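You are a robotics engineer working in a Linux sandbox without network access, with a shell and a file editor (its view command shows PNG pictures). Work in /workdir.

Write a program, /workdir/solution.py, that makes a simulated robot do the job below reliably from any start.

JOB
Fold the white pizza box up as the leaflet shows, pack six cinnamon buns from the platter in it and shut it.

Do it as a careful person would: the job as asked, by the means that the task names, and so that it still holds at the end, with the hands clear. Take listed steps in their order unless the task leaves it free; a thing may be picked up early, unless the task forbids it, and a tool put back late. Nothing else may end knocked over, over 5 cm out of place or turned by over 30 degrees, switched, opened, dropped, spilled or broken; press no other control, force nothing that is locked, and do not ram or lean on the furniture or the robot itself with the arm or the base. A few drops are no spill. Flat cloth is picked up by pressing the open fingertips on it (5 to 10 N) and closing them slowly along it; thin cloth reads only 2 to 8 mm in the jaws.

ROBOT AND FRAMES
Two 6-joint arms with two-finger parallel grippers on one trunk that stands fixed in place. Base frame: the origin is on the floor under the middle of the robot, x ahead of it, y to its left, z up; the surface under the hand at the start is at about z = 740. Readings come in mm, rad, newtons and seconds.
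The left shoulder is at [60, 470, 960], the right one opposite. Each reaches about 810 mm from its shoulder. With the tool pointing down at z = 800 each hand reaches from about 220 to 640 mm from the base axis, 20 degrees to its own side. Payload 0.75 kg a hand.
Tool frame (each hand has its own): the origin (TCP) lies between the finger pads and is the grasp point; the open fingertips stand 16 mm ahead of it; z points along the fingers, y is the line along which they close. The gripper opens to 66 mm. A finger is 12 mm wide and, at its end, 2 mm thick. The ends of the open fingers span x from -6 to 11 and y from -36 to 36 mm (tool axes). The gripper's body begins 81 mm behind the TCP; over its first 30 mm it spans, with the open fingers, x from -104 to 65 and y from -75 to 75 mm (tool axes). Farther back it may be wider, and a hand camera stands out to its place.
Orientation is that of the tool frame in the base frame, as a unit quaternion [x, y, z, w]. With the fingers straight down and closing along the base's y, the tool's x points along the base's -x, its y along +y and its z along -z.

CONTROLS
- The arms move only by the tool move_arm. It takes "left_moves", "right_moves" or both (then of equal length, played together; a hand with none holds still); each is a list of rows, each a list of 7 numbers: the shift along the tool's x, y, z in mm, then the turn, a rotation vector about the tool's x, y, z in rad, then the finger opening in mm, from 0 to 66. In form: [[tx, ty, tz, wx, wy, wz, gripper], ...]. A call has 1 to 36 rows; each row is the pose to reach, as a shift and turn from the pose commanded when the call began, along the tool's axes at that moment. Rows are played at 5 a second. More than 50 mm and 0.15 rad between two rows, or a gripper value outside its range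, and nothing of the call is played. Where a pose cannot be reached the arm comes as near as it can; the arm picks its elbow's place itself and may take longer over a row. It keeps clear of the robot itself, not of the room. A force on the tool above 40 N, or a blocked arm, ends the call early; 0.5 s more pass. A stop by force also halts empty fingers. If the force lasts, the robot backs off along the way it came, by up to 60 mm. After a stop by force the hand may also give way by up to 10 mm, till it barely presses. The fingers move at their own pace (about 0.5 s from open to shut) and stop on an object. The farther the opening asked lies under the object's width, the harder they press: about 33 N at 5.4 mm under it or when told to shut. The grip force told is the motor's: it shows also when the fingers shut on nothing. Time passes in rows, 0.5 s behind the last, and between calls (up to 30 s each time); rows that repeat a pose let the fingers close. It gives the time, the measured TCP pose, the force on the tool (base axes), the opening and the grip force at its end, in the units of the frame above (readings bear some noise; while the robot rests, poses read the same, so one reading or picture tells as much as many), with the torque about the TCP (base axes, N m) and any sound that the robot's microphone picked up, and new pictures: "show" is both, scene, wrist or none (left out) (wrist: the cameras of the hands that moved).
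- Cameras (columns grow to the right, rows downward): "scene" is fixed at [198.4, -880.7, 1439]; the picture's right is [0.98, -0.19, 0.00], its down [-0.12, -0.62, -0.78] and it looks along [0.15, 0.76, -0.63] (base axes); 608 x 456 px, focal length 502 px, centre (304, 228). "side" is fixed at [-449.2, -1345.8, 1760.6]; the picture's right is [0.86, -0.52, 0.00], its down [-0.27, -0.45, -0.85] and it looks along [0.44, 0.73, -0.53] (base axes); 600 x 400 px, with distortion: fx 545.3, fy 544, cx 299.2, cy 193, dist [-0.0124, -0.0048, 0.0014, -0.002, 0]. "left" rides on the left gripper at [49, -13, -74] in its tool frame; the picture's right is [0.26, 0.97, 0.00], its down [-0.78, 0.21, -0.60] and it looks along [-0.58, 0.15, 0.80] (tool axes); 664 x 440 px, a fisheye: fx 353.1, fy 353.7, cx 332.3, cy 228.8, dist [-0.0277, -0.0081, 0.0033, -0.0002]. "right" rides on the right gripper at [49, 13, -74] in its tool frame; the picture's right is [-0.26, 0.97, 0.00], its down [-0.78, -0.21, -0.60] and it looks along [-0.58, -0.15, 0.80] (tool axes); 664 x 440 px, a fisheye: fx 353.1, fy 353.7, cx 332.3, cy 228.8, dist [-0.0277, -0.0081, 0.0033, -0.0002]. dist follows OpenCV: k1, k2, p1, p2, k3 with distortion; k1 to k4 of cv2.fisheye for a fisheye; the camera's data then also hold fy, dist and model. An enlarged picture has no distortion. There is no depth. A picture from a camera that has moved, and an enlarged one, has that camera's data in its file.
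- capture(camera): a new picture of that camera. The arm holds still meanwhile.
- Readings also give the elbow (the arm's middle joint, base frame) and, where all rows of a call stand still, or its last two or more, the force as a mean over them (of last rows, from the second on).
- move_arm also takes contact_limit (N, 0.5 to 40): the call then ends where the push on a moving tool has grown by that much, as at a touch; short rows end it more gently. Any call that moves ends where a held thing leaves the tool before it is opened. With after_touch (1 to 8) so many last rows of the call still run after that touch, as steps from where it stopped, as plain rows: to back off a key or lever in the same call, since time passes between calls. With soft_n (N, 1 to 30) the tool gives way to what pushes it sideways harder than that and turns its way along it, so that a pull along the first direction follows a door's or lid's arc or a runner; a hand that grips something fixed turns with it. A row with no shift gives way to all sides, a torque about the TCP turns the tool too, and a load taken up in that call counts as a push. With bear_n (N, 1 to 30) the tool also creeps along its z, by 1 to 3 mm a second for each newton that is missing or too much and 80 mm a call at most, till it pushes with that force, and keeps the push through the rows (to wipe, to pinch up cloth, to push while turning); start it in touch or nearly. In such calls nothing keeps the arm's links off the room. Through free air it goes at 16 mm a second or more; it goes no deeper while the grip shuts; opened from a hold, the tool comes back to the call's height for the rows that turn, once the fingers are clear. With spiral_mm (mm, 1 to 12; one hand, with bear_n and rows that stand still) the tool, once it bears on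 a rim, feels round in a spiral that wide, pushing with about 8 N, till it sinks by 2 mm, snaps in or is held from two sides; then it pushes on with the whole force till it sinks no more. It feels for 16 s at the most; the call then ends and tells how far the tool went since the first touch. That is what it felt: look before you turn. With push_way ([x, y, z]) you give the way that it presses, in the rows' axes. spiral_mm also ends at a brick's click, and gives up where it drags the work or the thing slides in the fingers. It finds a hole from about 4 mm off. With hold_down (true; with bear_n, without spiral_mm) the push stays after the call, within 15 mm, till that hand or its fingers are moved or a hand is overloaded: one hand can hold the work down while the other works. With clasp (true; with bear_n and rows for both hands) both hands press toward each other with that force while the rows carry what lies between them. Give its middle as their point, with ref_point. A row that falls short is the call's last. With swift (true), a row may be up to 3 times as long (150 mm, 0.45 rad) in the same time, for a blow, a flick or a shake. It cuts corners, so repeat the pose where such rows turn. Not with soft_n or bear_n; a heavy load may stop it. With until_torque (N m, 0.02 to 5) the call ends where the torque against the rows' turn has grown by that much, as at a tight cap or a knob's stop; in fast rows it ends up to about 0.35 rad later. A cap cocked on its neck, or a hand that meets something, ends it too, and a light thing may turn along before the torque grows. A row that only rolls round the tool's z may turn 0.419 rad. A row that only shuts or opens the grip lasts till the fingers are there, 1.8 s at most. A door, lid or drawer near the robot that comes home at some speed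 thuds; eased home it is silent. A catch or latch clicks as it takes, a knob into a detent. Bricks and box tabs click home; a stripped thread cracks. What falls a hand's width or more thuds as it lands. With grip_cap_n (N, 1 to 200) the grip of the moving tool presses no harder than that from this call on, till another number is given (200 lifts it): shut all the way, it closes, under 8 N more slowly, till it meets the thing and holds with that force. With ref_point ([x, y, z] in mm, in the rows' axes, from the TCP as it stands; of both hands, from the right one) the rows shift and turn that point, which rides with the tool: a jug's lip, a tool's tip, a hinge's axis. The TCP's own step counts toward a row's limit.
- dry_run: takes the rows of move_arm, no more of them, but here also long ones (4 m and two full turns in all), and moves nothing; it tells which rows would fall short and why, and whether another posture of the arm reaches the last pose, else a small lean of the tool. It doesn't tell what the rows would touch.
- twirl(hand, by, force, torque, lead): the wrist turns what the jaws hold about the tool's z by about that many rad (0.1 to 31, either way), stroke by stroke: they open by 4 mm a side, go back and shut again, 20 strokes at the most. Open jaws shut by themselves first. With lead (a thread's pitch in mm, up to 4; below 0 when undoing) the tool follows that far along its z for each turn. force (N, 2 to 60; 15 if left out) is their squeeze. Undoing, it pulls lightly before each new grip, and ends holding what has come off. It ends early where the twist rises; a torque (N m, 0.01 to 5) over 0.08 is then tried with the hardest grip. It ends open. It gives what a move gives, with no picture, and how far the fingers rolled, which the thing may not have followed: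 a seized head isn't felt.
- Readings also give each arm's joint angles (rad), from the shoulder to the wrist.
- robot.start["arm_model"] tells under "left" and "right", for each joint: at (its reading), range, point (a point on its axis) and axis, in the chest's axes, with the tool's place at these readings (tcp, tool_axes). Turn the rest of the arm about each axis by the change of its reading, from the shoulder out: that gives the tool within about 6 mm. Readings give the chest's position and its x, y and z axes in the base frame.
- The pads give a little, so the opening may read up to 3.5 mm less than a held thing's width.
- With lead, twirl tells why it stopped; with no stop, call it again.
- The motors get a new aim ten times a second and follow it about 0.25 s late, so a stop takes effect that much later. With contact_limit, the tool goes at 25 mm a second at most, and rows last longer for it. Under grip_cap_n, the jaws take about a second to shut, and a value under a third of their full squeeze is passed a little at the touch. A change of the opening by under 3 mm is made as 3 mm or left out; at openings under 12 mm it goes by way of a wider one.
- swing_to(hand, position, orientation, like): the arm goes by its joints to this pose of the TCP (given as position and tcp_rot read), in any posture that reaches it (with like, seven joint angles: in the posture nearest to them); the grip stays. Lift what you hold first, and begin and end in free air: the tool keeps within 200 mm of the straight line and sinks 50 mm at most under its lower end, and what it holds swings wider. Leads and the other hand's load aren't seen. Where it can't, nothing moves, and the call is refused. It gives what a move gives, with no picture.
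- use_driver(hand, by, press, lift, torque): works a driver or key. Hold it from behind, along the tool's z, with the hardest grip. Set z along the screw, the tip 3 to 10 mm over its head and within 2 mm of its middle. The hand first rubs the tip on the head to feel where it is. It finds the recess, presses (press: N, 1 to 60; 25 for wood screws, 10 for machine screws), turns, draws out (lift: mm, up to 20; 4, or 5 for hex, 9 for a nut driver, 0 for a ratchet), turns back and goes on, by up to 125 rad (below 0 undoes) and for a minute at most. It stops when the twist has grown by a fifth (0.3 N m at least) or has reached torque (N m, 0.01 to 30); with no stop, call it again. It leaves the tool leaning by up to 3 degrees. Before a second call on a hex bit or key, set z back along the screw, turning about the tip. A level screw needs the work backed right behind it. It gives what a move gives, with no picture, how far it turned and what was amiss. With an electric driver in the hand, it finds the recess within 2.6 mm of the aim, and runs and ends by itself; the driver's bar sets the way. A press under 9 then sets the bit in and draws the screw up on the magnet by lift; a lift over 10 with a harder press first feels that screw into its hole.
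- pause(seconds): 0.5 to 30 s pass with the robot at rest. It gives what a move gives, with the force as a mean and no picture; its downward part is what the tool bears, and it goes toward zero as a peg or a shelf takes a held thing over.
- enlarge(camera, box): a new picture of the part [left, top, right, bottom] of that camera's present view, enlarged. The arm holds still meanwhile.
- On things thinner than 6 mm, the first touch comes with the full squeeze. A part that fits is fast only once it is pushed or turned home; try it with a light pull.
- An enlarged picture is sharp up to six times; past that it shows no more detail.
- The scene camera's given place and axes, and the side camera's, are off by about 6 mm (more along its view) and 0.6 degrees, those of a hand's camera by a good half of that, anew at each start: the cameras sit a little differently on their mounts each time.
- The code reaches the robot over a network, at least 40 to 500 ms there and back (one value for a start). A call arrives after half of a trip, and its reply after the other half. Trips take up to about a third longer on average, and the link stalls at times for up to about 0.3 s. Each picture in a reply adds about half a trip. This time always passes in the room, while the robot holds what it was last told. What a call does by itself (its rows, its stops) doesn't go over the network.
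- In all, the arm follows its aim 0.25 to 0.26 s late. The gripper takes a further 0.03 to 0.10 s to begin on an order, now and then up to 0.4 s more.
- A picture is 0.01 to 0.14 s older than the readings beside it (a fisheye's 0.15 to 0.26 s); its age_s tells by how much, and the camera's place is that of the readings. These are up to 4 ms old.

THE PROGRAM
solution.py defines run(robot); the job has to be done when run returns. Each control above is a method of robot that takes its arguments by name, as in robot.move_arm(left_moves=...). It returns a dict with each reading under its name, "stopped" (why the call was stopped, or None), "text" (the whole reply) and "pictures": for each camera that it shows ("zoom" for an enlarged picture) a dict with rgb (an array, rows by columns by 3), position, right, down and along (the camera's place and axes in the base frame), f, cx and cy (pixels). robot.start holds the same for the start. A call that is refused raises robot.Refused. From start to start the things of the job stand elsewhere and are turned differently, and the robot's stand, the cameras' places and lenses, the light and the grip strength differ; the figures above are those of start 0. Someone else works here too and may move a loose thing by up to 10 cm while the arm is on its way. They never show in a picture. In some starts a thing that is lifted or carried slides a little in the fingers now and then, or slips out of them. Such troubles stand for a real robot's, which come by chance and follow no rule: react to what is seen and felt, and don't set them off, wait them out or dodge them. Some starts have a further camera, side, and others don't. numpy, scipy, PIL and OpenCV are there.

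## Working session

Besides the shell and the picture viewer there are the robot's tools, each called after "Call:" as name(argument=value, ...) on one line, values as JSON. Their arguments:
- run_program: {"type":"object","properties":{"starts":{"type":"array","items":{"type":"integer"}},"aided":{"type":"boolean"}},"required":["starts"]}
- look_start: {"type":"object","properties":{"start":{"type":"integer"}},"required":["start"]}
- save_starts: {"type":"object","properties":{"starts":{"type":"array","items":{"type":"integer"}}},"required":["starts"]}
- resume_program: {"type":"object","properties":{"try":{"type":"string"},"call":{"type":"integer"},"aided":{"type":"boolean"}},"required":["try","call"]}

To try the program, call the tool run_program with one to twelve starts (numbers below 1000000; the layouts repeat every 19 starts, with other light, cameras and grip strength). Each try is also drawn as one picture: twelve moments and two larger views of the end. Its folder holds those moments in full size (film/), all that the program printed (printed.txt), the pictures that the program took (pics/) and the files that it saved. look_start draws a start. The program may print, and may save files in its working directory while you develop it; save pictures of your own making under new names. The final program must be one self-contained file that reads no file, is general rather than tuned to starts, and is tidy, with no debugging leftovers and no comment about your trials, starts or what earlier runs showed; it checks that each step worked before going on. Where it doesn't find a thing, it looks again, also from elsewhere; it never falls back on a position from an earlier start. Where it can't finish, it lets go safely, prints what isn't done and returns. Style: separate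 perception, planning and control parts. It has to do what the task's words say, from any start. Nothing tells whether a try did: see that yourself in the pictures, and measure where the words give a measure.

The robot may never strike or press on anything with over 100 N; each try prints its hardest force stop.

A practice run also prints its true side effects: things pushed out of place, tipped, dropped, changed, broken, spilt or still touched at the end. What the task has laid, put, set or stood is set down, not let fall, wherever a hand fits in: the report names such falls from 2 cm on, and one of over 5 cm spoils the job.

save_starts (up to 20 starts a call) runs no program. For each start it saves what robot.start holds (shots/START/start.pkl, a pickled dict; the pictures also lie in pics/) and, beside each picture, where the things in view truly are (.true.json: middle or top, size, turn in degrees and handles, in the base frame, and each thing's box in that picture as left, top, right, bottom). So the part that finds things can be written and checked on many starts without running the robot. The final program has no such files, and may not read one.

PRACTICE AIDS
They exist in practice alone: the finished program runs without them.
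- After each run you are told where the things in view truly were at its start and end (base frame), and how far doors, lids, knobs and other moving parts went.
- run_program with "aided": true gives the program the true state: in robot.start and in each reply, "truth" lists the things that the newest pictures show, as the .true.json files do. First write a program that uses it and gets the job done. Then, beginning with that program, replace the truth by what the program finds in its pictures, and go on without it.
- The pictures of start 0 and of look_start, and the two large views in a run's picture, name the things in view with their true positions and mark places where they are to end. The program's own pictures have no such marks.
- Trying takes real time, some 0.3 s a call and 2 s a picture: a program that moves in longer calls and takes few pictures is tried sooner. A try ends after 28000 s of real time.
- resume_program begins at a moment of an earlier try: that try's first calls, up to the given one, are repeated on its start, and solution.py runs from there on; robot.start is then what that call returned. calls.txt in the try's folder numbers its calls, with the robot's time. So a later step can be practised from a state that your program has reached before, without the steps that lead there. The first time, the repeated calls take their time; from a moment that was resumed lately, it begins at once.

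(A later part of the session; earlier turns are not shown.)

```bash
cd /workdir && cat src/c_planning.py
```

```text
# ======================================================================================
# Planning
# ======================================================================================

ACROSS = rot_z(90) @ DOWN               # fingers down, closing along x
CLEAR = 110.0                           # fingertips this far above the card pass over the walls


def view_pose(arm, target, rotation, height, ahead=16):
    """Tool pose whose camera is `height` over the table and has the target `ahead` degrees off the fingers' line."""
    ray = rotation @ [-sin(ahead), 0, cos(ahead)]
    camera = np.array([*target[:2], TABLE]) + ray * height / ray[2]
    tool = pose(camera - rotation @ arm.mount[:3, 3], rotation)
    tool[0, 3] = np.clip(tool[0, 3], 285, 450)
    for _ in range(40):
        if not arm.kinematics.reaches(tool):
            tool[:2, 3] += 10 * unit(arm.kinematics.shoulder[:2] - tool[:2, 3])
    return tool


def calibration_views(arm, box):
    """Poses that show the blank from many directions, so that each joint's offset tells."""
    views = {"right": ((0, 0, 0, 360, 14), (-25, -15, -15, 290, 12), (0, 0, -15, 260, 14), (45, 25, 0, 300, 14),
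                       (90, 0, -22, 300, 20), (90, 0, 0, 330, 20), (90, 0, 0, 230, 25)),
             "left": ((-90, 0, 0, 380, 30), (-120, -10, -10, 330, 25), (-90, 0, -20, 330, 20),
                      (-50, 0, -15, 330, 22), (-30, -25, -10, 280, 20), (0, -35, 0, 330, 12))}[arm.side]
    target = carry(box.frame, [0, 60 if arm.side == "left" else 0, 0])
    return [view_pose(arm, target, rot_z(yaw) @ rot_x(side) @ rot_y(lean) @ DOWN, height, ahead)
            for yaw, side, lean, height, ahead in views]


def tips_at(first, second, roll=0.0):
    """Tool pose and opening that put the two fingertips on two points, the tool's y pointing toward +v."""
    first, second = np.array(first, float), np.array(second, float)
    across = unit(second - first) * np.sign(second[1] - first[1])
    along = unit([0, 0, -1] + across * across[2])
    rotation = np.stack([np.cross(across, along), across, along], 1) @ rot_y(roll)
    return tool_pose(np.eye(4), (first + second) / 2, rotation), np.linalg.norm(second - first)


def raised(tool, height):
    return pose([0, 0, height]) @ tool


class Crease:
    """A crease that is worked with one fingertip on the card beside it and the other on the flap's edge.

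    Card springs back, so a flap is raised in several goes and at last folded over to `overfold`
    and, if `pressed`, pressed down there.
    """

    def __init__(self, name, middle, inward, length, goal, overfold=None, pressed=False, flip=False, panels=(),
                 insets=(7, 14), tilt=54):
        self.name, self.length, self.goal, self.overfold, self.pressed = name, length, goal, overfold, pressed
        self.frame, self.panels = pose([*middle, CARD], rot_z(inward)), [name, *panels]
        self.insets, self.tilt = insets, tilt
        self.rotation, self.inner_finger = rot_z(-90 if flip else 90) @ DOWN, 0.5 if flip else -0.5

    def angle(self, box):
        return box.angles[self.name] + (box.angles["wall top"] if self.name == "inner wall" else 0)

    def overhang(self, box):
        """How far beyond the crease the flap reaches."""
        return -carry(np.linalg.inv(box.frame @ self.frame), box.corners(self.panels))[:, 0].min()

    def hand(self, inset, tilt, gap, height=0.0, lean=0.0):
        rotation = rot_y(tilt) @ self.rotation @ rot_y(np.interp(tilt, (6, 26), (0, lean)))
        return tool_pose(self.frame, [inset, 0, height], rotation, self.inner_finger * gap)

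    def side_lean(self, arm, frame, inset):
        """The least lean along the crease that keeps the wrist bent while the hand rocks."""
        def pitch(lean):
            least = min(arm.kinematics.inverse(frame @ self.hand(inset, tilt, 40, 0, lean))[4] for tilt in range(0, 55, 3))
            return min(least, Kinematics.LEAST_PITCH)

        return max((0, 6, -6, 12, -12, 18, -18), key=pitch)

    def tilt_of(self, tool):
        inward = self.frame[:3, :3].T @ tool[:3, 1] * self.inner_finger
        return np.degrees(np.arctan2(-inward[2], inward[0]))

    def key_poses(self):
        return [self.hand(7, 0, OPEN), self.hand(7, self.tilt, 55), self.hand(self.length - 5, 40, 30)]


SIDES = [Crease("left side", (HALF_WIDTH, 0), 180, WALL, 82, 148, pressed=True, flip=True),
         Crease("right side", (-HALF_WIDTH, 0), 0, WALL, 82, 148, pressed=True)]
ROLL = Crease("inner wall", (-16, 147), -90, 50.5, 84, 160, insets=(2, 2))
FRONT_WALL = Crease("front wall", (-16, HALF_DEPTH), -90, 61, 13, panels=["wall top", "inner wall"], tilt=45)
WINGS = [Crease("left lid wing", (LID_HALF_WIDTH, -236), 180, 45.2, 86, 172, flip=True),
         Crease("right lid wing", (-LID_HALF_WIDTH, -236), 0, 45.2, 86, 172)]
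FLAP = Crease("lid flap", (-16, LID_HINGE - LID_DEPTH), 90, 45, 33, flip=True)      # its spring holds the lid shut


class Ear:
    """A front ear is swept inward by one fingertip, which circles the other one as that presses on the base."""

    PIVOT = (15, -43)
    SWEEP = [(-23, 10), (-10, 17), (0, 20), (14, 19), (25, 8), (30, -8), (33, -22), (32, -34)]
    RETURN = [(32, -34), (33, -28), (33, -21), (32, -14), (31, -7), (30, 0), (28, 7), (26, 14)]

    def __init__(self, hand):
        self.name, self.sign = f"{hand} front ear", 1 if hand == "left" else -1
        self.middle = np.array([70 * self.sign, 75, 0])

    def hand(self, tip):
        """Tool pose and opening with the sweeping fingertip so far inside the side and beyond the ear's crease."""
        def point(inside, beyond, height):
            return self.sign * (HALF_WIDTH - inside), 83.7 + beyond, CARD + height

        return tips_at(point(*self.PIVOT, 0), point(*tip, 0.06 * np.linalg.norm(np.subtract(tip, self.PIVOT))))

    def path(self):
        sweep = [tip for a, b in zip(self.SWEEP, self.SWEEP[1:]) for tip in np.linspace(a, b, 4)[1:]]
        return [self.hand(tip) for tip in sweep + self.RETURN]

    def key_poses(self):
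        return [self.hand(tip)[0] for tip in self.SWEEP[::2] + self.SWEEP[-1:]]


class BackEar:
    """A back ear is swept in by the closed fingertips, while the other hand presses on the base."""

    HOLD = tool_pose(np.eye(4), [-5, 30, CARD + 1], rot_x(-22) @ DOWN @ rot_y(-15))
    RADIUS, HEIGHT = 40.0, 34.0

    def __init__(self, hand):
        self.name, self.sign = f"{hand} back ear", 1 if hand == "left" else -1

    def hand(self, angle):
        point = [self.sign * (HALF_WIDTH - self.RADIUS * sin(angle)), -83.7 - self.RADIUS * cos(angle), self.HEIGHT]
        return tool_pose(np.eye(4), point, rot_x(15) @ DOWN)

    def path(self):
        return [self.hand(angle) for angle in (*range(-30, 131, 10), 138, 144, 147, 147, 147, *range(130, 50, -12))]

    def key_poses(self):
        return [self.hand(angle) for angle in (-35, 90, 147)]


class RollOver:
    """The left hand's way of standing the front wall up and rolling the inner wall down over the ears."""

    ACROSS_AT, LEANS, MIDDLE = -5.0, (38.0, 55.0), 83.5
    HOLD = tool_pose(np.eye(4), [-15, -25, CARD], rot_x(30) @ DOWN, -5)
    SPRUNG = {"front wall": 54.0, "wall top": 37.0, "inner wall": 78.0, "left side": 86.0, "right side": 86.0,
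              "left front ear": 84.0, "right front ear": 84.0}

    @classmethod
    def hand(cls, outer, inner):
        """Tool pose and opening for the fingertips' (v, height) outside and inside the wall."""
        lean = np.degrees(np.arctan2(inner[1] - outer[1], outer[0] - inner[0]))
        return tips_at([cls.ACROSS_AT, *inner], [cls.ACROSS_AT, *outer], np.interp(lean, (5, 35), (-25, 0)))

    @classmethod
    def behind_wall(cls, angle, radius):
        outer = np.array([HALF_DEPTH + radius * cos(angle) + CARD / 2, CARD / 2 + radius * sin(angle)])
        lean = np.interp(angle, (15, 50), cls.LEANS)
        return cls.hand(outer, outer + OPEN * np.array([-cos(lean), sin(lean)]))

    @classmethod
    def approach(cls, wall):
        return cls.behind_wall(max(7, wall - 15), 62)[0]

    @classmethod
    def raising(cls, wall):
        """Up behind the wall, and with the inner finger onto the inner wall, just beside the ridge."""
        start = max(8, wall - 14)
        return ([cls.behind_wall(start, 54)]
                + [cls.behind_wall(angle, 47 - angle / 18) for angle in range(10, 91, 16) if angle > start]
                + [cls.hand((88, height), inner) for height, *inner in ((42, 58, 90), (41, 66, 80), (40, 72, 70), (40, 74, 65))])

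    @classmethod
    def clamp(cls):
        return cls.hand((87, 39), (73, 63))

    @classmethod
    def rolling(cls):
        tips = ((35, 64, 52), (34, 58, 45), (32, 59, 39), (30, 62, 35), (27, 66, 31), (25, 71, 28), (25, 77, 26))
        return [cls.hand((87, height), inner) for height, *inner in tips]

    @staticmethod
    def squaring(sign):
        """The right hand's pose astride a side, and the opening that stands the side upright. It leans off the robot."""
        lean, opening = (3, 0) if sign > 0 else (16, 9)
        return tool_pose(np.eye(4), [sign * (HALF_WIDTH - 1 - opening / 3), -45, 24],
                         rot_y(-sign * lean) @ rot_x(15) @ ACROSS), opening

    @staticmethod
    def astride(v, height, lean=0.0):
        """The left hand's fingertips on both sides of the doubled wall."""
        return tool_pose(np.eye(4), [-15, v, height], rot_x(lean) @ DOWN @ rot_y(-25))

    @staticmethod
    def on_ridge(v):
        """The right hand's closed fingertips on the wall top."""
        return tool_pose(np.eye(4), [82, v, 58], rot_y(18) @ rot_z(35) @ DOWN)

    @classmethod
    def key_poses(cls, left, right):
        return ([(left, tool) for tool in (cls.approach(0), cls.rolling()[-1][0], cls.astride(cls.MIDDLE, 5))]
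                + [(right, tool) for tool in (cls.HOLD, cls.squaring(1)[0], cls.squaring(-1)[0], cls.on_ridge(80))])


class Lid:
    """The right hand's ways of raising the back wall and shutting the lid, while the left one holds the front wall.

    Points are (v, height) in the box frame. A hand with a positive lean lies toward the front.
    """

    SHUT = {"back wall": 88.0, "lid": 93.0, "lid flap": 86.0, "left lid wing": 89.0, "right lid wing": 89.0}
    SPRUNG = {"back wall": 45.0, "lid": 40.0, "lid flap": 55.0}

    @staticmethod
    def point(wall, lid, along, inside=0.0):
        """The point so far along the lid from its crease, and so far to its inner side."""
        slope = wall + lid
        return np.array([-HALF_DEPTH + (LID_HINGE + HALF_DEPTH) * cos(wall) - along * cos(slope) + inside * sin(slope),
                         CARD / 2 - (LID_HINGE + HALF_DEPTH) * sin(wall) + along * sin(slope) + inside * cos(slope)])

    @staticmethod
    def hand(point, lean, finger=0.0):
        return tool_pose(np.eye(4), [0, *point], rot_x(-lean) @ DOWN, finger)

    @classmethod
    def by_flap(cls, slope, rest):
        """The flap, which rests at an angle of its own, between the fingers, with the lid at this slope."""
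        wall, lid, flap = min(slope, 90), max(slope - 90, 0), np.interp(slope, (0, 100), (rest + 10, 35))
        return cls.hand(cls.point(wall, lid, LID_DEPTH + 22 * cos(flap), 22 * sin(flap)), slope + flap - 90)

    @classmethod
    def from_behind(cls, slope):
        """Tool pose and opening with the front finger on the lid; at last the other one stands behind the back wall."""
        wall, lid = min(slope, 90), max(slope - 90, 0)
        tip = cls.point(wall, lid, np.interp(lid, (0, 55), (138, 55)), -CARD / 2)
        lean = np.interp(lid, (0, 58, 80), (-50, -40, -22))
        backstop = (tip[0] + HALF_DEPTH + CARD / 2) / cos(lean)
        gap = np.interp(lid, (52, 58), (OPEN, min(OPEN, backstop)))
        return cls.hand(tip, lean, gap / 2), gap

    @classmethod
    def on_flap(cls, lid, flap):
        """The point of the flap's outer face on which the left hand pushes."""
        return cls.point(90, lid, LID_DEPTH + 26 * cos(flap) + CARD / 2 * sin(flap), 26 * sin(flap) - CARD / 2 * cos(flap))

    @classmethod
    def key_poses(cls, left, right):
        return ([(left, tool) for tool in (ON_RIDGE, cls.hand((120, 175), 42), cls.hand((73, 48), 22))]
                + [(right, tool) for tool in (cls.by_flap(0, 40), cls.by_flap(100, 40), cls.from_behind(148)[0])])


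class Packing:
    """Where the buns go, and how the left hand holds them: leaning, for reach, with its camera on the lower side."""

    SLOTS = np.array([(58, -38), (-58, -38), (0, -38), (58, 22), (-58, 22), (0, 22)], float)
    LIMITS = np.array([(-64, -52), (64, 42)], float)        # of a bun's middle, so that the lid's flaps pass it
    HELD = np.array([TIP_X, 0, 11])
    FINGERS = np.array([(x + widening * up, s * (BUN_RADIUS + 3.7 + 0.46 * up), TIP_Z - up) for up in range(0, 65, 4)
                        for x, widening in ((8.8, 0.19), (3.8, 0), (-1.3, -0.35)) for s in (-1, 1)])
    BODY = np.array([(x, y, -68) for x in (35, 63) for y in (-27, 1)] + [(65, y, -81) for y in (-40, 0, 40)]
                    + [(x, y, -81) for x in (-20, 20) for y in (-75, 75)] + [(-104, y, -81) for y in (-30, 30)])

    @classmethod
    def hand(cls, point, yaw, lean, tilt=0.0):
        """Tool pose that holds a bun with the middle of its underside at a point."""
        rotation = rot_z(yaw) @ rot_y(tilt) @ rot_x(-lean) @ rot_z(-90) @ DOWN
        return pose(np.add(point, [0, 0, BUN_HEIGHT / 2]) - rotation @ cls.HELD, rotation)

    @classmethod
    def ease(cls, arm, tool):
        return min(arm.kinematics.ease(tool), carry(tool, cls.BODY)[:, 0].min() - Room.STAND_TOP)

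    @staticmethod
    def off_buns(points, buns, floor):
        """The least distance of the points from the buns."""
        beside = np.linalg.norm(points[:, None, :2] - buns, axis=-1) - BUN_RADIUS
        return np.maximum(beside, points[:, 2:] - floor - BUN_HEIGHT).min(initial=np.inf)

    @classmethod
    def grasp(cls, arm, point, others, leans=(24, 30, 36, 42)):
        """The yaw and lean at which to take a bun on the table or the platter, or to set it down there."""
        toward = arm.kinematics.shoulder - point

        def score(option):
            tool = cls.hand(point, *option)
            ease = min(cls.ease(arm, tool @ pose([0, 0, -back])) for back in (0, 110))
            return min(ease, 8) + min(cls.off_buns(carry(tool, cls.FINGERS), others, point[2]), 12) - option[1] / 6

        yaws = np.degrees(np.arctan2(-toward[0], toward[1])) + np.array([0, -15, 15, -30, 30, -45, 45, -60, -75])
        return max(itertools.product(yaws, leans), key=score)

    @staticmethod
    def first_bun(arm, buns):
        """The nearest bun goes first: the hand leans over its place to take the others."""
        return buns[np.linalg.norm(buns - arm.kinematics.shoulder, axis=1).argmin()]

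    @classmethod
    def next_place(cls, arm, frame, packed, held_at):
        """Tool pose that sets a bun, held at this lean, in the next free place between the packed ones (u, v)."""
        def room(place):
            return np.linalg.norm(packed - place, axis=1).min(initial=np.inf) - 2 * BUN_RADIUS

        slot = max(cls.SLOTS, key=lambda place: min(room(place), -15))
        places = np.clip(slot + Grid((-20, 21), (-20, 21), 4).xy.reshape(-1, 2), *cls.LIMITS)
        places = sorted(places, key=lambda place: np.linalg.norm(place - slot) - 3 * min(room(place), 6))[:5]

        def score(option):
            place, yaw, lean, tilt = option
            tool = cls.hand([*place, CARD], yaw, lean, tilt)
            u, v, height = (points := carry(tool, np.vstack([cls.FINGERS, cls.BODY]))).T
            off_walls = np.maximum(np.min([100 - abs(u), 78 - v, v + 81], 0), height - 57).min()
            return (min(off_walls, 4) + min(cls.off_buns(points, packed, CARD), 2) + 2 * min(room(place), 5)
                    + 2 * min(cls.ease(arm, frame @ tool), 3) - 0.4 * np.linalg.norm(place - slot)
                    - 0.2 * np.hypot(lean - held_at, tilt))

        options = itertools.product(places, range(-30, 46, 15), range(16, 41, 4), (-8, -4, 0, 4, 8))
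        place, yaw, lean, tilt = max(options, key=score)
        return frame @ cls.hand([*place, CARD + BUN_RADIUS * sin(np.hypot(lean - held_at, tilt))], yaw, lean, tilt)

    @classmethod
    def key_poses(cls):
        return [cls.hand([*cls.SLOTS[0], CARD], 25, 32), cls.hand([*cls.SLOTS[1], CARD], -10, 30, 6)]

    @staticmethod
    def free_spot(platter, buns):
        """The spot on the platter that lies farthest from its buns."""
        half = PLATTER / 2 - BUN_RADIUS - 15
        spots = carry(platter, Grid(*[(-h, h + 1) for h in half], 5).points(PLATTER_TOP - TABLE).reshape(-1, 3))
        return max(spots, key=lambda spot: np.linalg.norm(buns - spot[:2], axis=1).min(initial=np.inf))


def handle(side):
    """Tool pose, in the box frame, that holds a standing side between the fingers."""
    return tool_pose(np.eye(4), [HALF_WIDTH if side == "left side" else -HALF_WIDTH, 0, 24], ACROSS)


ON_RIDGE = tool_pose(np.eye(4), [0, 66, 57], rot_x(-56) @ DOWN)     # the closed fingers lie across the front wall
DRAG = tool_pose(np.eye(4), [0, -40, CARD], ACROSS)


class Room:
    """Tells how much space the box and the hands have at any place on the table."""

    STAND_FOOT, STAND_TOP = 125.0, 182.0        # the robot's stand ends at these x
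    HAND = np.array([(x, y, -81) for x in (-104, -20, 65) for y in (-75, 0, 75)]
                    + [(x, y, -200) for x in (-40, 40) for y in (-40, 40)] + [(4, -45, 0), (4, 45, 0)])

    def __init__(self, standing, platter):
        self.standing, self.to_standing = standing, self.distances(standing)
        self.set_platter(platter)

    def set_platter(self, platter):
        self.platter, self.to_anything = platter, self.distances(self.standing | platter_holds(platter, WORK_AREA.xy))

    @staticmethod
    def distances(mask):
        outside, inside = (cv2.distanceTransform(np.uint8(m), cv2.DIST_L2, 5) for m in (~mask, mask))
        return np.minimum(outside - inside, 100) * WORK_AREA.step

    def margins(self, places, box, hands):
        """The least clearance of the card and of the (arm, pose in the box frame) pairs at each (x, y, yaw)."""
        places = np.atleast_2d(places)

        def placed(points):
            flat = (points[:, 0] + 1j * points[:, 1]) * np.exp(1j * np.radians(places[:, 2:]))
            return np.stack([flat.real + places[:, :1], flat.imag + places[:, 1:2]], -1)

        def clearance(points, distances, edge):
            xy = placed(points)
            cells = np.clip(np.round(WORK_AREA.cells(xy)).astype(int), 0, np.subtract(distances.shape[::-1], 1))
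            return np.minimum(distances[cells[..., 1], cells[..., 0]], xy[..., 0] - edge).min(1, initial=np.inf)

        outline = cv2.convexHull(np.float32(box.moved(0, 0, 0).corners()[:, :2]))[:, 0]
        outline = np.concatenate([np.linspace(a, b, int(np.linalg.norm(b - a) / 40) + 1, endpoint=False)
                                  for a, b in zip(outline, np.roll(outline, -1, 0))])
        margins = [clearance(outline, self.to_anything, self.STAND_FOOT)]
        for arm, tool in hands:
            points, wrist = carry(tool, self.HAND), carry(tool, [[0, 0, -Kinematics.HAND]])
            reach = np.linalg.norm(placed(wrist)[:, 0] - arm.kinematics.shoulder[:2], axis=1)
            margins += [clearance(points[points[:, 2] < 45], self.to_anything, self.STAND_FOOT),
                        clearance(points[:9], self.to_standing, self.STAND_TOP),
                        clearance(points[9:], self.to_standing, 0),
                        Kinematics.REACH - np.hypot(reach, TABLE + wrist[0, 2] - arm.kinematics.shoulder[2])]
        return np.min(margins, 0)

    def margin(self, box, hands):
        return self.margins([box.x, box.y, box.yaw], box, hands)[0]

    def best_place(self, box, hands, mover, may_turn, later=()):
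        """The roomiest place for the hands' work, and if possible for later work, that the mover can slide the box to."""
        here = np.array([box.x, box.y, box.yaw])
        yaws = np.r_[box.yaw, np.arange(-16, 17, 4)] if may_turn else [box.yaw]
        places = np.array(list(itertools.product(np.arange(300, 521, 6), np.arange(-300, -20, 6), yaws)), float)
        tightest = np.min([self.margins(here + share * (places - here), box, [mover])
                           for share in (0.15, 0.35, 0.6, 0.8, 1)], 0)
        places = np.vstack([here, places[tightest > min(2, self.margin(box, [mover]) - 2)]])
        margins = self.margins(places, box, hands)
        scores = (np.minimum(margins, 12) + np.minimum(margins, 28) + 0.6 * np.clip(self.margins(places, box, later), -10, 20)
                  - 0.02 * np.linalg.norm((places - here)[:, :2], axis=1) - 0.04 * abs(places[:, 1] + 200)
                  - 0.7 * abs(places[:, 2]))
        return box.moved(*places[scores.argmax()]), scores.max()
```

```bash
cd /workdir && cat src/d_control.py
```

```text
# ======================================================================================
# Control
# ======================================================================================

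class Stopped(Exception):
    """A move ended before its last row."""


class Arm:
    """Moves one hand to true poses, allowing for joint offsets, sag and friction."""

    SAG = np.array([0, 2.75, 3.1, 12, 9, 0]) / 1000             # rad per N m of the arm's own weight
    FRICTION = np.array([4.2, 0.5, 0, 3, 2, 6]) / 1000          # rad
    LOAD_FRICTION = np.array([0, 1.75, 2.5, 0, 0, 0]) / 1000    # rad per N m
    STIFFNESS = np.array([130, 215, 210, 80, 130, 30.0])        # N m per rad
    LOAD_TRIM = np.array([50, 40, 28, 25, 25, 20]) / 1000       # rad; about 15 N at the fingertips

    other, carrying, pressing, clicks = None, False, False, 0

    def __init__(self, robot, side):
        self.robot, self.side, self.kinematics = robot, side, Kinematics(side)
        self.reading, self.opening, self.way = robot.start, OPEN, np.zeros(6)
        self.given_mount = np.linalg.inv(self.read_pose) @ given_place(robot.start["pictures"][side])
        self.set_calibration(np.zeros(6), self.given_mount)
        self.rest_here()

    def set_calibration(self, offsets, mount):
        self.offsets, self.mount = offsets, mount

    @property
    def read_pose(self):
        return pose(self.reading[f"{self.side}_position"],
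                    Rotation.from_quat(self.reading[f"{self.side}_tcp_rot"]).as_matrix())

    @property
    def joints(self):
        return self.kinematics.inverse(self.read_pose)

    @property
    def pose(self):
        return self.kinematics.forward(self.joints + self.offsets)

    @property
    def goal(self):
        return self.kinematics.forward(self.aim + self.offsets)

    @property
    def gap(self):
        return self.reading[f"{self.side}_finger_gap"]

    def rest_here(self):
        """Take the present pose as the goal, and reckon the command that holds the free arm there."""
        self.aim, self.trim = self.joints, np.zeros(6)
        self.command = self.command_for(self.pose, np.zeros(3))

    def command_for(self, target, push):
        """The pose to command so that the hand comes to a true pose and pushes there."""
        joints = self.kinematics.inverse(target) - self.offsets
        moved, self.pressing = abs(joints - self.aim) > 0.0006, bool(np.any(push))
        self.way, self.aim = np.where(moved, np.sign(joints - self.aim), self.way), np.where(moved, joints, self.aim)
        tool, axes, points = self.kinematics.chain(joints)
        torque = np.cross(axes, (carry(tool, [0, 0, TIP_Z]) - points) / 1000) @ push
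        weight = self.kinematics.gravity(joints)
        friction = (self.FRICTION + self.LOAD_FRICTION * abs(weight - torque)) * self.way
        return self.kinematics.forward(joints - self.SAG * weight + friction + torque / self.STIFFNESS + self.trim)

    def note(self, reading):
        """Take in a reply, and tell why its call ended early. After a stop the robot holds both hands where they are."""
        self.reading, self.clicks = reading, self.clicks + len(re.findall(r"heard:.*click", reading["text"]))
        why = reading["stopped"] or next((key for key in reading if "out of reach" in key), None)
        if why:
            self.aim = self.joints
            self.hold_still()
        if reading["stopped"]:
            self.other.reading = reading
            self.other.hold_still()
        return why

    def hold_still(self):
        self.way = np.zeros(6)
        self.command = self.kinematics.forward(self.joints - self.SAG * self.kinematics.gravity(self.joints))

    def call(self, rows, **options):
        return self.note(self.robot.move_arm(**{f"{self.side}_moves": np.array(rows, float).tolist()}, **options))

    def press_again(self, command):
        rows = [[*twist_between(self.command, step), self.opening] for step in poses_between(self.command, command, 48, 0.145)]
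        self.command = command
        self.call(rows)

    def send(self, rows, **options):
        """Play rows and tell how many are done. Card that slides from between the fingers is no reason to stop."""
        others_command = self.other.command
        why = self.call(rows, **options)
        if not why:
            return len(rows)
        if self.reading["stopped"] and self.other.pressing:
            self.other.press_again(others_command)
        if self.carrying or "left the tool" not in why:
            raise Stopped(why)
        row = re.search(r"row (\d+)", why)
        return max(1, int(row[1]) - 1 if row else len(rows) - 1)

    def rows_between(self, start, end):
        """Commands that lead from one to another in steps that a row allows and the joints can follow."""
        swing = abs(self.kinematics.inverse(end) - self.kinematics.inverse(start)).max()
        turn = np.linalg.norm(twist_between(start, end)[3:])
        return poses_between(start, end, 48, np.clip(turn * 0.3 / max(swing, 1e-6), 0.02, 0.145))

    def play(self, poses, grips=None, push=(0, 0, 0), **options):
        """Go through true poses, one to a row, pushing with the given force."""
        grips = np.clip(np.broadcast_to(self.opening if grips is None else grips, len(poses)), 0, OPEN)
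        steps = [(self.command_for(target, force), grip)
                 for target, grip, force in zip(poses, grips, np.broadcast_to(push, (len(poses), 3)))]
        while steps:
            starts = [self.command] + [command for command, _ in steps]
            steps = [(step, grip) for start, (command, grip) in zip(starts, steps)
                     for step in self.rows_between(start, command)]
            rows = [[*twist_between(self.command, step), grip] for step, grip in steps[:36]]
            self.command, self.opening = steps[len(rows) - 1]
            steps = steps[self.send(rows, **options):]
        self.aim = self.kinematics.inverse(poses[-1]) - self.offsets

    def move(self, target, grip=None, step=30, turn=0.1, **options):
        self.play(poses_between(self.goal, target, step, turn) + [target], grip, **options)

    def travel(self, target, grip=None, step=44, **options):
        """A long move through free air: the TCP goes straight, while the joints pick the way to turn."""
        start, joints = self.goal, self.kinematics.inverse(target) - self.offsets
        path = [self.kinematics.forward(self.aim + share * (joints - self.aim) + self.offsets)
                for share in np.linspace(0, 1, 21)]
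        turn = sum(np.linalg.norm(twist_between(a, b)[3:]) for a, b in zip(path, path[1:]))
        count = int(max(np.linalg.norm(target[:3, 3] - start[:3, 3]) / step, turn / 0.13)) + 1
        poses = [pose(start[:3, 3] + share * (target[:3, 3] - start[:3, 3]),
                      self.kinematics.forward(self.aim + share * (joints - self.aim) + self.offsets)[:3, :3])
                 for share in np.arange(1, count + 1) / count]
        self.play(poses + [target], grip, **options)
        miss = np.linalg.norm(self.pose[:3, 3] - target[:3, 3])
        if miss > 3:
            self.rest_here()
        if miss > 8:
            self.move(target)

    def grip(self, opening, **options):
        self.opening = opening
        self.send([[0, 0, 0, 0, 0, 0, opening]], **options)

    def wait(self, seconds):
        self.send([[0, 0, 0, 0, 0, 0, self.opening]] * int(5 * seconds))

    def tips_in(self, frame, finger=0.0):
        """Where the point between the fingertips is in a frame; with `finger` at -1 or 1, one fingertip."""
        return carry(np.linalg.inv(frame) @ self.pose, [TIP_X, finger * self.gap / 2, TIP_Z])

    def error(self):
        twist = twist_between(self.goal, self.pose)
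        return max(np.linalg.norm(twist[:3]), 140 * np.linalg.norm(twist[3:]))

    def settle(self, tolerance=0.8, limit=0.006, tries=3):
        """Trim the command until the hand is where it should be."""
        for _ in range(tries):
            if self.error() < tolerance:
                return
            error = self.aim - self.joints
            error[abs(error) < 0.0008] = 0
            self.trim = np.clip(self.trim + error * np.where(np.sign(error) == self.way, 0.9, 0.5), -limit, limit)
            self.way = np.where(error != 0, np.sign(error), self.way)
            self.play([self.goal] * 2)

    def follow(self, poses, grips, tolerance=3):
        """Go through poses against a load that yields, pushing harder where the hand lags."""
        for target, grip in zip(poses, grips):
            self.play([target], grip)
            self.settle(tolerance, self.LOAD_TRIM, 2)

    def capture(self):
        """A picture of the hand's camera, and the joint readings that go with it."""
        data = self.robot.capture(camera=self.side)["pictures"][self.side]
        return data, self.kinematics.inverse(given_place(data) @ np.linalg.inv(self.given_mount))

    def picture(self, data=None, joints=None):
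        if data is None:
            data, joints = self.capture()
        tool = self.kinematics.forward(joints + self.offsets)
        return Picture(data, tool @ self.mount, finger_hulls(tool, self.gap))


PRESS = (0, 0, -20)


def touch_down(arm, tool, opening, tolerance=0.8, **options):
    """Come down from above to a pose on the card and press there."""
    arm.move(raised(tool, 4), opening, step=28, **options)
    arm.settle(tolerance)
    arm.play([raised(tool, 1.5), tool, tool, tool], push=[(0, 0, 0)] * 2 + [PRESS] * 2)


def lift_clear(arm, height=CLEAR):
    """Raise the hand straight up until its fingertips are clear of the box."""
    for _ in range(3):
        with contextlib.suppress(Stopped):
            arm.move(raised(arm.goal, max(0, TABLE + height + TIP_Z - arm.goal[2, 3])), step=36)
        if arm.error() > 6:
            arm.rest_here()
        if arm.pose[2, 3] > TABLE + min(height, 200):
            return
    raise Stopped(f"the {arm.side} hand can't rise")


def drag(arm, frame, shift):
    """Slide the box over the table under the pressing fingertips."""
    start, lag = frame @ DRAG, 7
    arm.travel(raised(start, CLEAR), OPEN)
    arm.move(start)
    arm.play([start] * 2, push=(0, 0, -12))
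    arm.move(pose([*(shift + lag * unit(shift)), 0]) @ start, step=10, push=(0, 0, -12))


def slide_by_side(arm, side, frame, goal):
    """Take a standing side between the fingers and slide the box to another place."""
    arm.travel(raised(frame @ handle(side), CLEAR - 24), 56)
    arm.move(frame @ handle(side))
    arm.grip(0, grip_cap_n=18)
    try:
        arm.move(goal @ handle(side), step=14, turn=0.05)
    finally:
        arm.grip(56)


def square_side(arm, side, frame):
    """Stand a side upright between the fingers; its crease's friction then keeps most of that."""
    arm.travel(raised(frame @ handle(side), CLEAR - 24), 56)
    arm.move(frame @ handle(side))
    arm.grip(0, grip_cap_n=12)
    arm.grip(44)


class Pinch:
    """One go at a crease: the hand rocks about the fingertip that presses beside it, and the other lifts the flap."""

    def __init__(self, arm, frame, crease, box):
        self.arm, self.frame, self.crease = arm, frame, crease
        self.angle, self.overhang = crease.angle(box), crease.overhang(box)
        self.flat, self.folds_over = self.angle < 14, self.angle > 50 and crease.overfold is not None
        if self.folds_over:
            self.inset = min(crease.length - 5, 61 - self.overhang)
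        else:
            self.inset = min(crease.insets[not self.flat], 62 - self.overhang)
        self.tilt = -np.degrees(2.7 / (self.inset + crease.length)) if self.flat else -2.0
        self.gap, self.lean = min(OPEN, self.inset + self.overhang + 6), crease.side_lean(arm, frame, self.inset)

    def hand(self, tilt, gap):
        return self.frame @ self.crease.hand(self.inset, tilt, gap, 0, self.lean)

    def rock(self, *stages, squeeze=None, push=PRESS, **options):
        """Each stage is (tilt, gap, most degrees to a row). The fingers answer sooner than the arm, so they wait a row."""
        rows = [(self.tilt, self.gap)]
        for tilt, gap, pace in stages:
            count = int(np.ceil(max(1, abs(tilt - rows[-1][0]) / pace, abs(gap - rows[-1][1]) / 5)))
            rows += list(np.linspace(rows[-1], (tilt, gap), count + 1)[1:])
        self.tilt, self.gap = rows[-1]
        grips = [gap for _, gap in rows] if squeeze is None else squeeze
        self.arm.play([self.hand(*row) for row in rows[1:] + rows[-1:]], grips, push, **options)

    def raise_flap(self):
        span = self.inset + self.overhang
        squeeze = span - 24 if self.flat else 0
        self.rock((self.tilt, span + 0.5, 1), grip_cap_n=12 if self.flat else 8)
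        if self.flat:
            self.arm.grip(squeeze)
            gap = self.arm.gap
            if gap > squeeze + 6:
                self.rock((1, gap, 0.7), (6, gap, 1.2), (16, gap, 2), squeeze=squeeze)
        else:
            self.rock((self.tilt, span - 2.5, 1), (self.tilt, span - 2.5, 1), squeeze=squeeze)
            self.rock((16, self.arm.gap, 3), squeeze=squeeze)
        for tilt in (28, 41, min(self.crease.tilt, 54 - abs(self.lean) / 4 if self.angle < 28 else 48)):
            if self.arm.gap < (max(self.gap - 8, squeeze + 4) if squeeze else 5):
                return
            self.rock((tilt, self.arm.gap, 3), squeeze=squeeze)

    def fold_over(self):
        slope, tilt = 180 - self.crease.overfold, 42
        gap = (self.inset * sin(slope) + CARD / 2) / sin(slope + tilt)
        self.rock((20, min(self.gap, self.inset + 12), 6), (tilt, gap, 6), grip_cap_n=25)
        if self.crease.pressed and self.inset > 38:
            lift = np.array([2, 5, 8, 8, 8, 4, 0])
            poses = [self.frame @ self.crease.hand(self.inset - k * cos(tilt), tilt, gap - k, k * 0.3, self.lean) for k in lift]
            self.arm.play(poses, gap - lift, np.outer(1 + lift / 11, PRESS))

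    def let_go(self):
        self.tilt, self.gap = self.crease.tilt_of(np.linalg.inv(self.frame) @ self.arm.pose), self.arm.gap
        self.rock((max(self.tilt - 8, -1.5), min(OPEN, self.gap + 6), 6), (-1.5, OPEN, 7), push=(0, 0, -15))

    def run(self):
        touch_down(self.arm, self.hand(self.tilt, self.gap), self.gap)
        with contextlib.suppress(Stopped):
            self.fold_over() if self.folds_over else self.raise_flap()
        self.let_go()


def sweep_ear(arm, frame, ear):
    start, opening = ear.hand(ear.SWEEP[0])
    arm.travel(raised(frame @ start, CLEAR), opening, grip_cap_n=25)
    touch_down(arm, frame @ start, opening, 1.5)
    poses, openings = zip(*ear.path())
    arm.play([frame @ tool for tool in poses], openings, PRESS)


def hold_down(arm, tool, opening=0):
    """Press the fingertips on the card, and stay so."""
    arm.travel(raised(tool, CLEAR), opening, grip_cap_n=20)
    arm.move(tool)
    arm.play([tool] * 2, push=PRESS)


def hold_front_wall(arm, frame):
    """Lay the closed fingers across the front wall and press it down, and stay so."""
    arm.travel(raised(frame @ ON_RIDGE, 45), 0, grip_cap_n=20)
    arm.move(frame @ ON_RIDGE, step=15)
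    arm.play([frame @ ON_RIDGE] * 2, push=PRESS)


def sweep_back_ear(arm, frame, ear):
    start = frame @ ear.hand(-35)
    arm.travel(raised(start, CLEAR - ear.HEIGHT), 0, grip_cap_n=20)
    arm.move(start)
    arm.play([frame @ tool for tool in ear.path()])


class WallLock:
    """Both hands stand the front wall up, roll the inner wall down over the ears and press its tabs into their slots."""

    def __init__(self, left, right, frame):
        self.left, self.right, self.frame = left, right, frame

    def follow(self, path):
        self.left.follow([self.frame @ tool for tool, _ in path], [opening for _, opening in path])

    def stand_up(self, wall):
        """The left hand raises the wall and then bears on its inner part, which holds the box as well."""
        start = self.frame @ RollOver.approach(wall)
        self.left.travel(raised(start, CLEAR), OPEN, grip_cap_n=25)
        self.left.move(start)
        self.left.settle(1.5)
        self.follow(RollOver.raising(wall))
        tool, opening = RollOver.clamp()
        self.left.play([self.frame @ tool] * 6, opening, [(0, -2, -8)] * 3 + [(0, -4, -20)] * 3)

    def square_sides(self):
        """The inner wall passes the ears' corners only if the sides stand upright."""
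        lift_clear(self.right)
        for sign in (1, -1):
            tool, opening = RollOver.squaring(sign)
            self.right.travel(raised(self.frame @ tool, CLEAR - 24), 56)
            self.right.move(self.frame @ tool)
            self.right.settle(1.5)
            self.right.grip(opening, grip_cap_n=12)
            self.right.grip(44)
            lift_clear(self.right)
        hold_down(self.right, self.frame @ RollOver.HOLD, 10)

    def roll(self):
        """True if the inner wall has come to lie against the ears."""
        self.left.play([self.left.pose] * 2, self.left.gap, (0, -2, -6))
        self.follow(RollOver.rolling())
        self.left.grip(0)
        self.left.trim = np.zeros(6)
        return self.left.gap < 15

    def press(self, tool, forces):
        with contextlib.suppress(Stopped):
            for force in forces:
                self.right.play([raised(tool, -force / 8)] * 3, 0, (0, 0, -force))
                if self.right.reading["right_force"][2] > 35:
                    break

    def seat(self):
        """The left hand squeezes the tabs over the slots and lets them go while the right one presses. True at a click."""
        left, right, clicks = self.left, self.right, self.left.clicks + self.right.clicks
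        left.grip(13)
        left.move(self.frame @ RollOver.astride(RollOver.MIDDLE, 10), step=8)
        left.settle(1.5, left.LOAD_TRIM)
        left.play([self.frame @ RollOver.astride(RollOver.MIDDLE, 5)] * 3, 13, (0, 0, -16))
        left.grip(0, grip_cap_n=5)
        middle = left.tips_in(self.frame)[1]
        ridge = self.frame @ RollOver.on_ridge(middle - 4)
        lift_clear(right, 120)
        right.travel(pose([0, -90, 50]) @ ridge, 0, grip_cap_n=20)
        right.travel(raised(ridge, 20))
        right.move(raised(ridge, 6))
        right.settle(1)
        self.press(ridge, [14])
        left.grip(15)
        left.play([self.frame @ RollOver.astride(middle, 14, 2)] * 3, 15)
        for squeeze in (9, 12, 9, 16):
            self.press(ridge, [16])
            left.grip(0, grip_cap_n=squeeze)
            self.press(ridge, [20, 23, 26, 28])
            left.grip(15)
            left.wait(1)
            if left.clicks + right.clicks > clicks:
                break
        right.move(raised(ridge, 20))
        right.travel(pose([0, -90, 50]) @ ridge)
        return left.clicks + right.clicks > clicks

    def run(self, wall):
        """True if the tabs clicked. The left hand ends wide open, so that a wall that springs back doesn't cling to it."""
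        try:
            self.stand_up(wall)
            self.square_sides()
            return self.roll() and self.seat()
        finally:
            self.left.trim = np.zeros(6)
            self.left.grip(OPEN)


def raise_lid(arm, frame, flap):
    """Carry the lid up by its flap until the back wall stands, and back to where it will rest."""
    start = frame @ Lid.by_flap(0, flap)
    before = start @ pose([0, 0, -45])
    arm.travel(raised(before, 60), 30)
    arm.move(before)
    arm.settle(1.5)
    arm.move(start)
    arm.grip(0, grip_cap_n=10)
    try:
        if arm.gap > 1.3:
            arm.play([frame @ Lid.by_flap(slope, flap) for slope in (*range(5, 101, 5), *range(94, 44, -7))])
    finally:
        arm.grip(36)
        arm.move(arm.goal @ pose([0, 0, -50]))


class Shutting:
    """The right hand swings the lid over and stays behind the box. The left one takes the corner of lid and flap
    between its fingers, leads the flap down inside the front wall and presses the lid home."""

    OVER, LINE, LEAN = 58.0, 72.5, 42.0     # the lid's angle before the tuck; the v at which the front finger goes down
    WIDE, SNUG = 44.0, 31.0

    def __init__(self, left, right, left_frame, right_frame):
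        self.left, self.right, self.left_frame, self.right_frame = left, right, left_frame, right_frame

    def lead(self, points, gaps, leans=LEAN, push=(0, 0, 0), finger=1):
        """Lead the left hand's front fingertip, or with `finger` at -1 its rear one, through points."""
        self.left.play([self.left_frame @ Lid.hand(points[k], lean, finger * gap / 2)
                        for k, gap, lean in np.broadcast(range(len(points)), gaps, leans)], gaps, push)

    def backstop(self):
        return self.right.tips_in(self.right_frame, -1)[1]

    def swing_over(self, slope):
        poses, openings = zip(*map(Lid.from_behind, [*np.arange(slope - 8, 90 + self.OVER, 5)] + [90 + self.OVER] * 2))
        before = self.right_frame @ poses[0] @ pose([0, 0, -90])
        self.right.travel(raised(before, 60), OPEN, grip_cap_n=20)
        self.right.move(before)
        self.right.move(self.right_frame @ poses[0])
        self.right.play([self.right_frame @ tool for tool in poses], openings)

    def bend_flap(self):
        self.left.move(raised(self.left_frame @ ON_RIDGE, 8))
        self.lead([(90, 70), (118, 85), (120, 125), (118, 175)], 0, (55, 50, 46, self.LEAN))
        self.lead([(112, 178), (100, 178), (86, 174), Lid.on_flap(self.OVER, 10), Lid.on_flap(self.OVER, 10)], self.WIDE)
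        self.left.settle(1.5)
        self.lead([Lid.on_flap(self.OVER, flap) for flap in range(22, 71, 8)], self.WIDE,
                  push=np.outer(np.linspace(0, 1, 7), (0, -2, -2)))

    def tuck(self, slope):
        """True if the flap has gone down inside the front wall. The line moves back as the backstop gives."""
        hold_front_wall(self.left, self.left_frame)
        self.swing_over(slope)
        backstop = self.backstop()
        self.bend_flap()
        self.lead([(self.LINE, height) for height in (118, 111, 105, 100)], self.WIDE, push=(0, -5, -1))
        for inward in (0, 3, 6):
            for heights in ((96, 92, 87, 82), (76, 70, 66, 66)):
                line = self.LINE - inward + np.clip(self.backstop() - backstop, -8, 2)
                self.lead([(line, height) for height in heights], self.SNUG, push=(0, -5, -1))
            if self.left.tips_in(self.left_frame, 1)[2] < 71:
                self.let_flap_go()
                return True
        self.lead([(line, 90), (85, 100), (110, 110), (135, 110)], self.WIDE)
        return False

    def let_flap_go(self):
        """The rear finger stays on the lid, while the front one passes over the wall."""
        self.lead([(49, height) for height in (86, 85, 84, 83, 82)], (33, 37, 41, 46, 50), (39, 34, 29, 25, 22), finger=-1)

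    def press_home(self):
        self.lead([(50, height) for height in (82, 82, 76, 70, 65, 62)], 50, 22, (0, 0, -2), -1)
        self.right.move(raised(self.right.goal, 40), OPEN)
        lift_clear(self.right, 170)
        for force in (2, 5, 8, 12):
            self.lead([(50, 59), (50, 57.5), (50, 57.5)], 50, 22, (0, 0, -force), -1)
            if self.left.tips_in(self.left_frame, -1)[2] < 58.5:
                break
        self.left.move(raised(self.left.goal, 12), step=4)


BUN_GRIP = 3.0


def holds_bun(arm):
    return 1.4 * BUN_RADIUS < arm.gap < 2.2 * BUN_RADIUS


def move_bun(arm, source, target):
    """Carry a bun between two tool poses, just high enough to pass the walls. If the way is barred, it goes back."""
    def over(tool):
        return raised(tool, TABLE + 82 - tool[2, 3])

    def set_down(tool):
        arm.travel(over(tool), step=36)
        arm.move(raised(tool, 30), step=25)
        arm.settle(1.2)
        arm.move(raised(tool, 1), step=10)

    arm.move(source @ pose([0, 0, -40]), OPEN)
    arm.settle(1.2)
    arm.move(source, step=15)
    arm.grip(0, grip_cap_n=BUN_GRIP)
    arm.carrying = True
    try:
        arm.move(over(source), step=20)
        if holds_bun(arm):
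            set_down(target)
    except Stopped:
        if holds_bun(arm):
            arm.move(over(arm.goal), step=20)
            set_down(source)
    finally:
        arm.carrying = False
        arm.grip(min(OPEN, max(arm.gap + 6, 2 * BUN_RADIUS + 4)))
```

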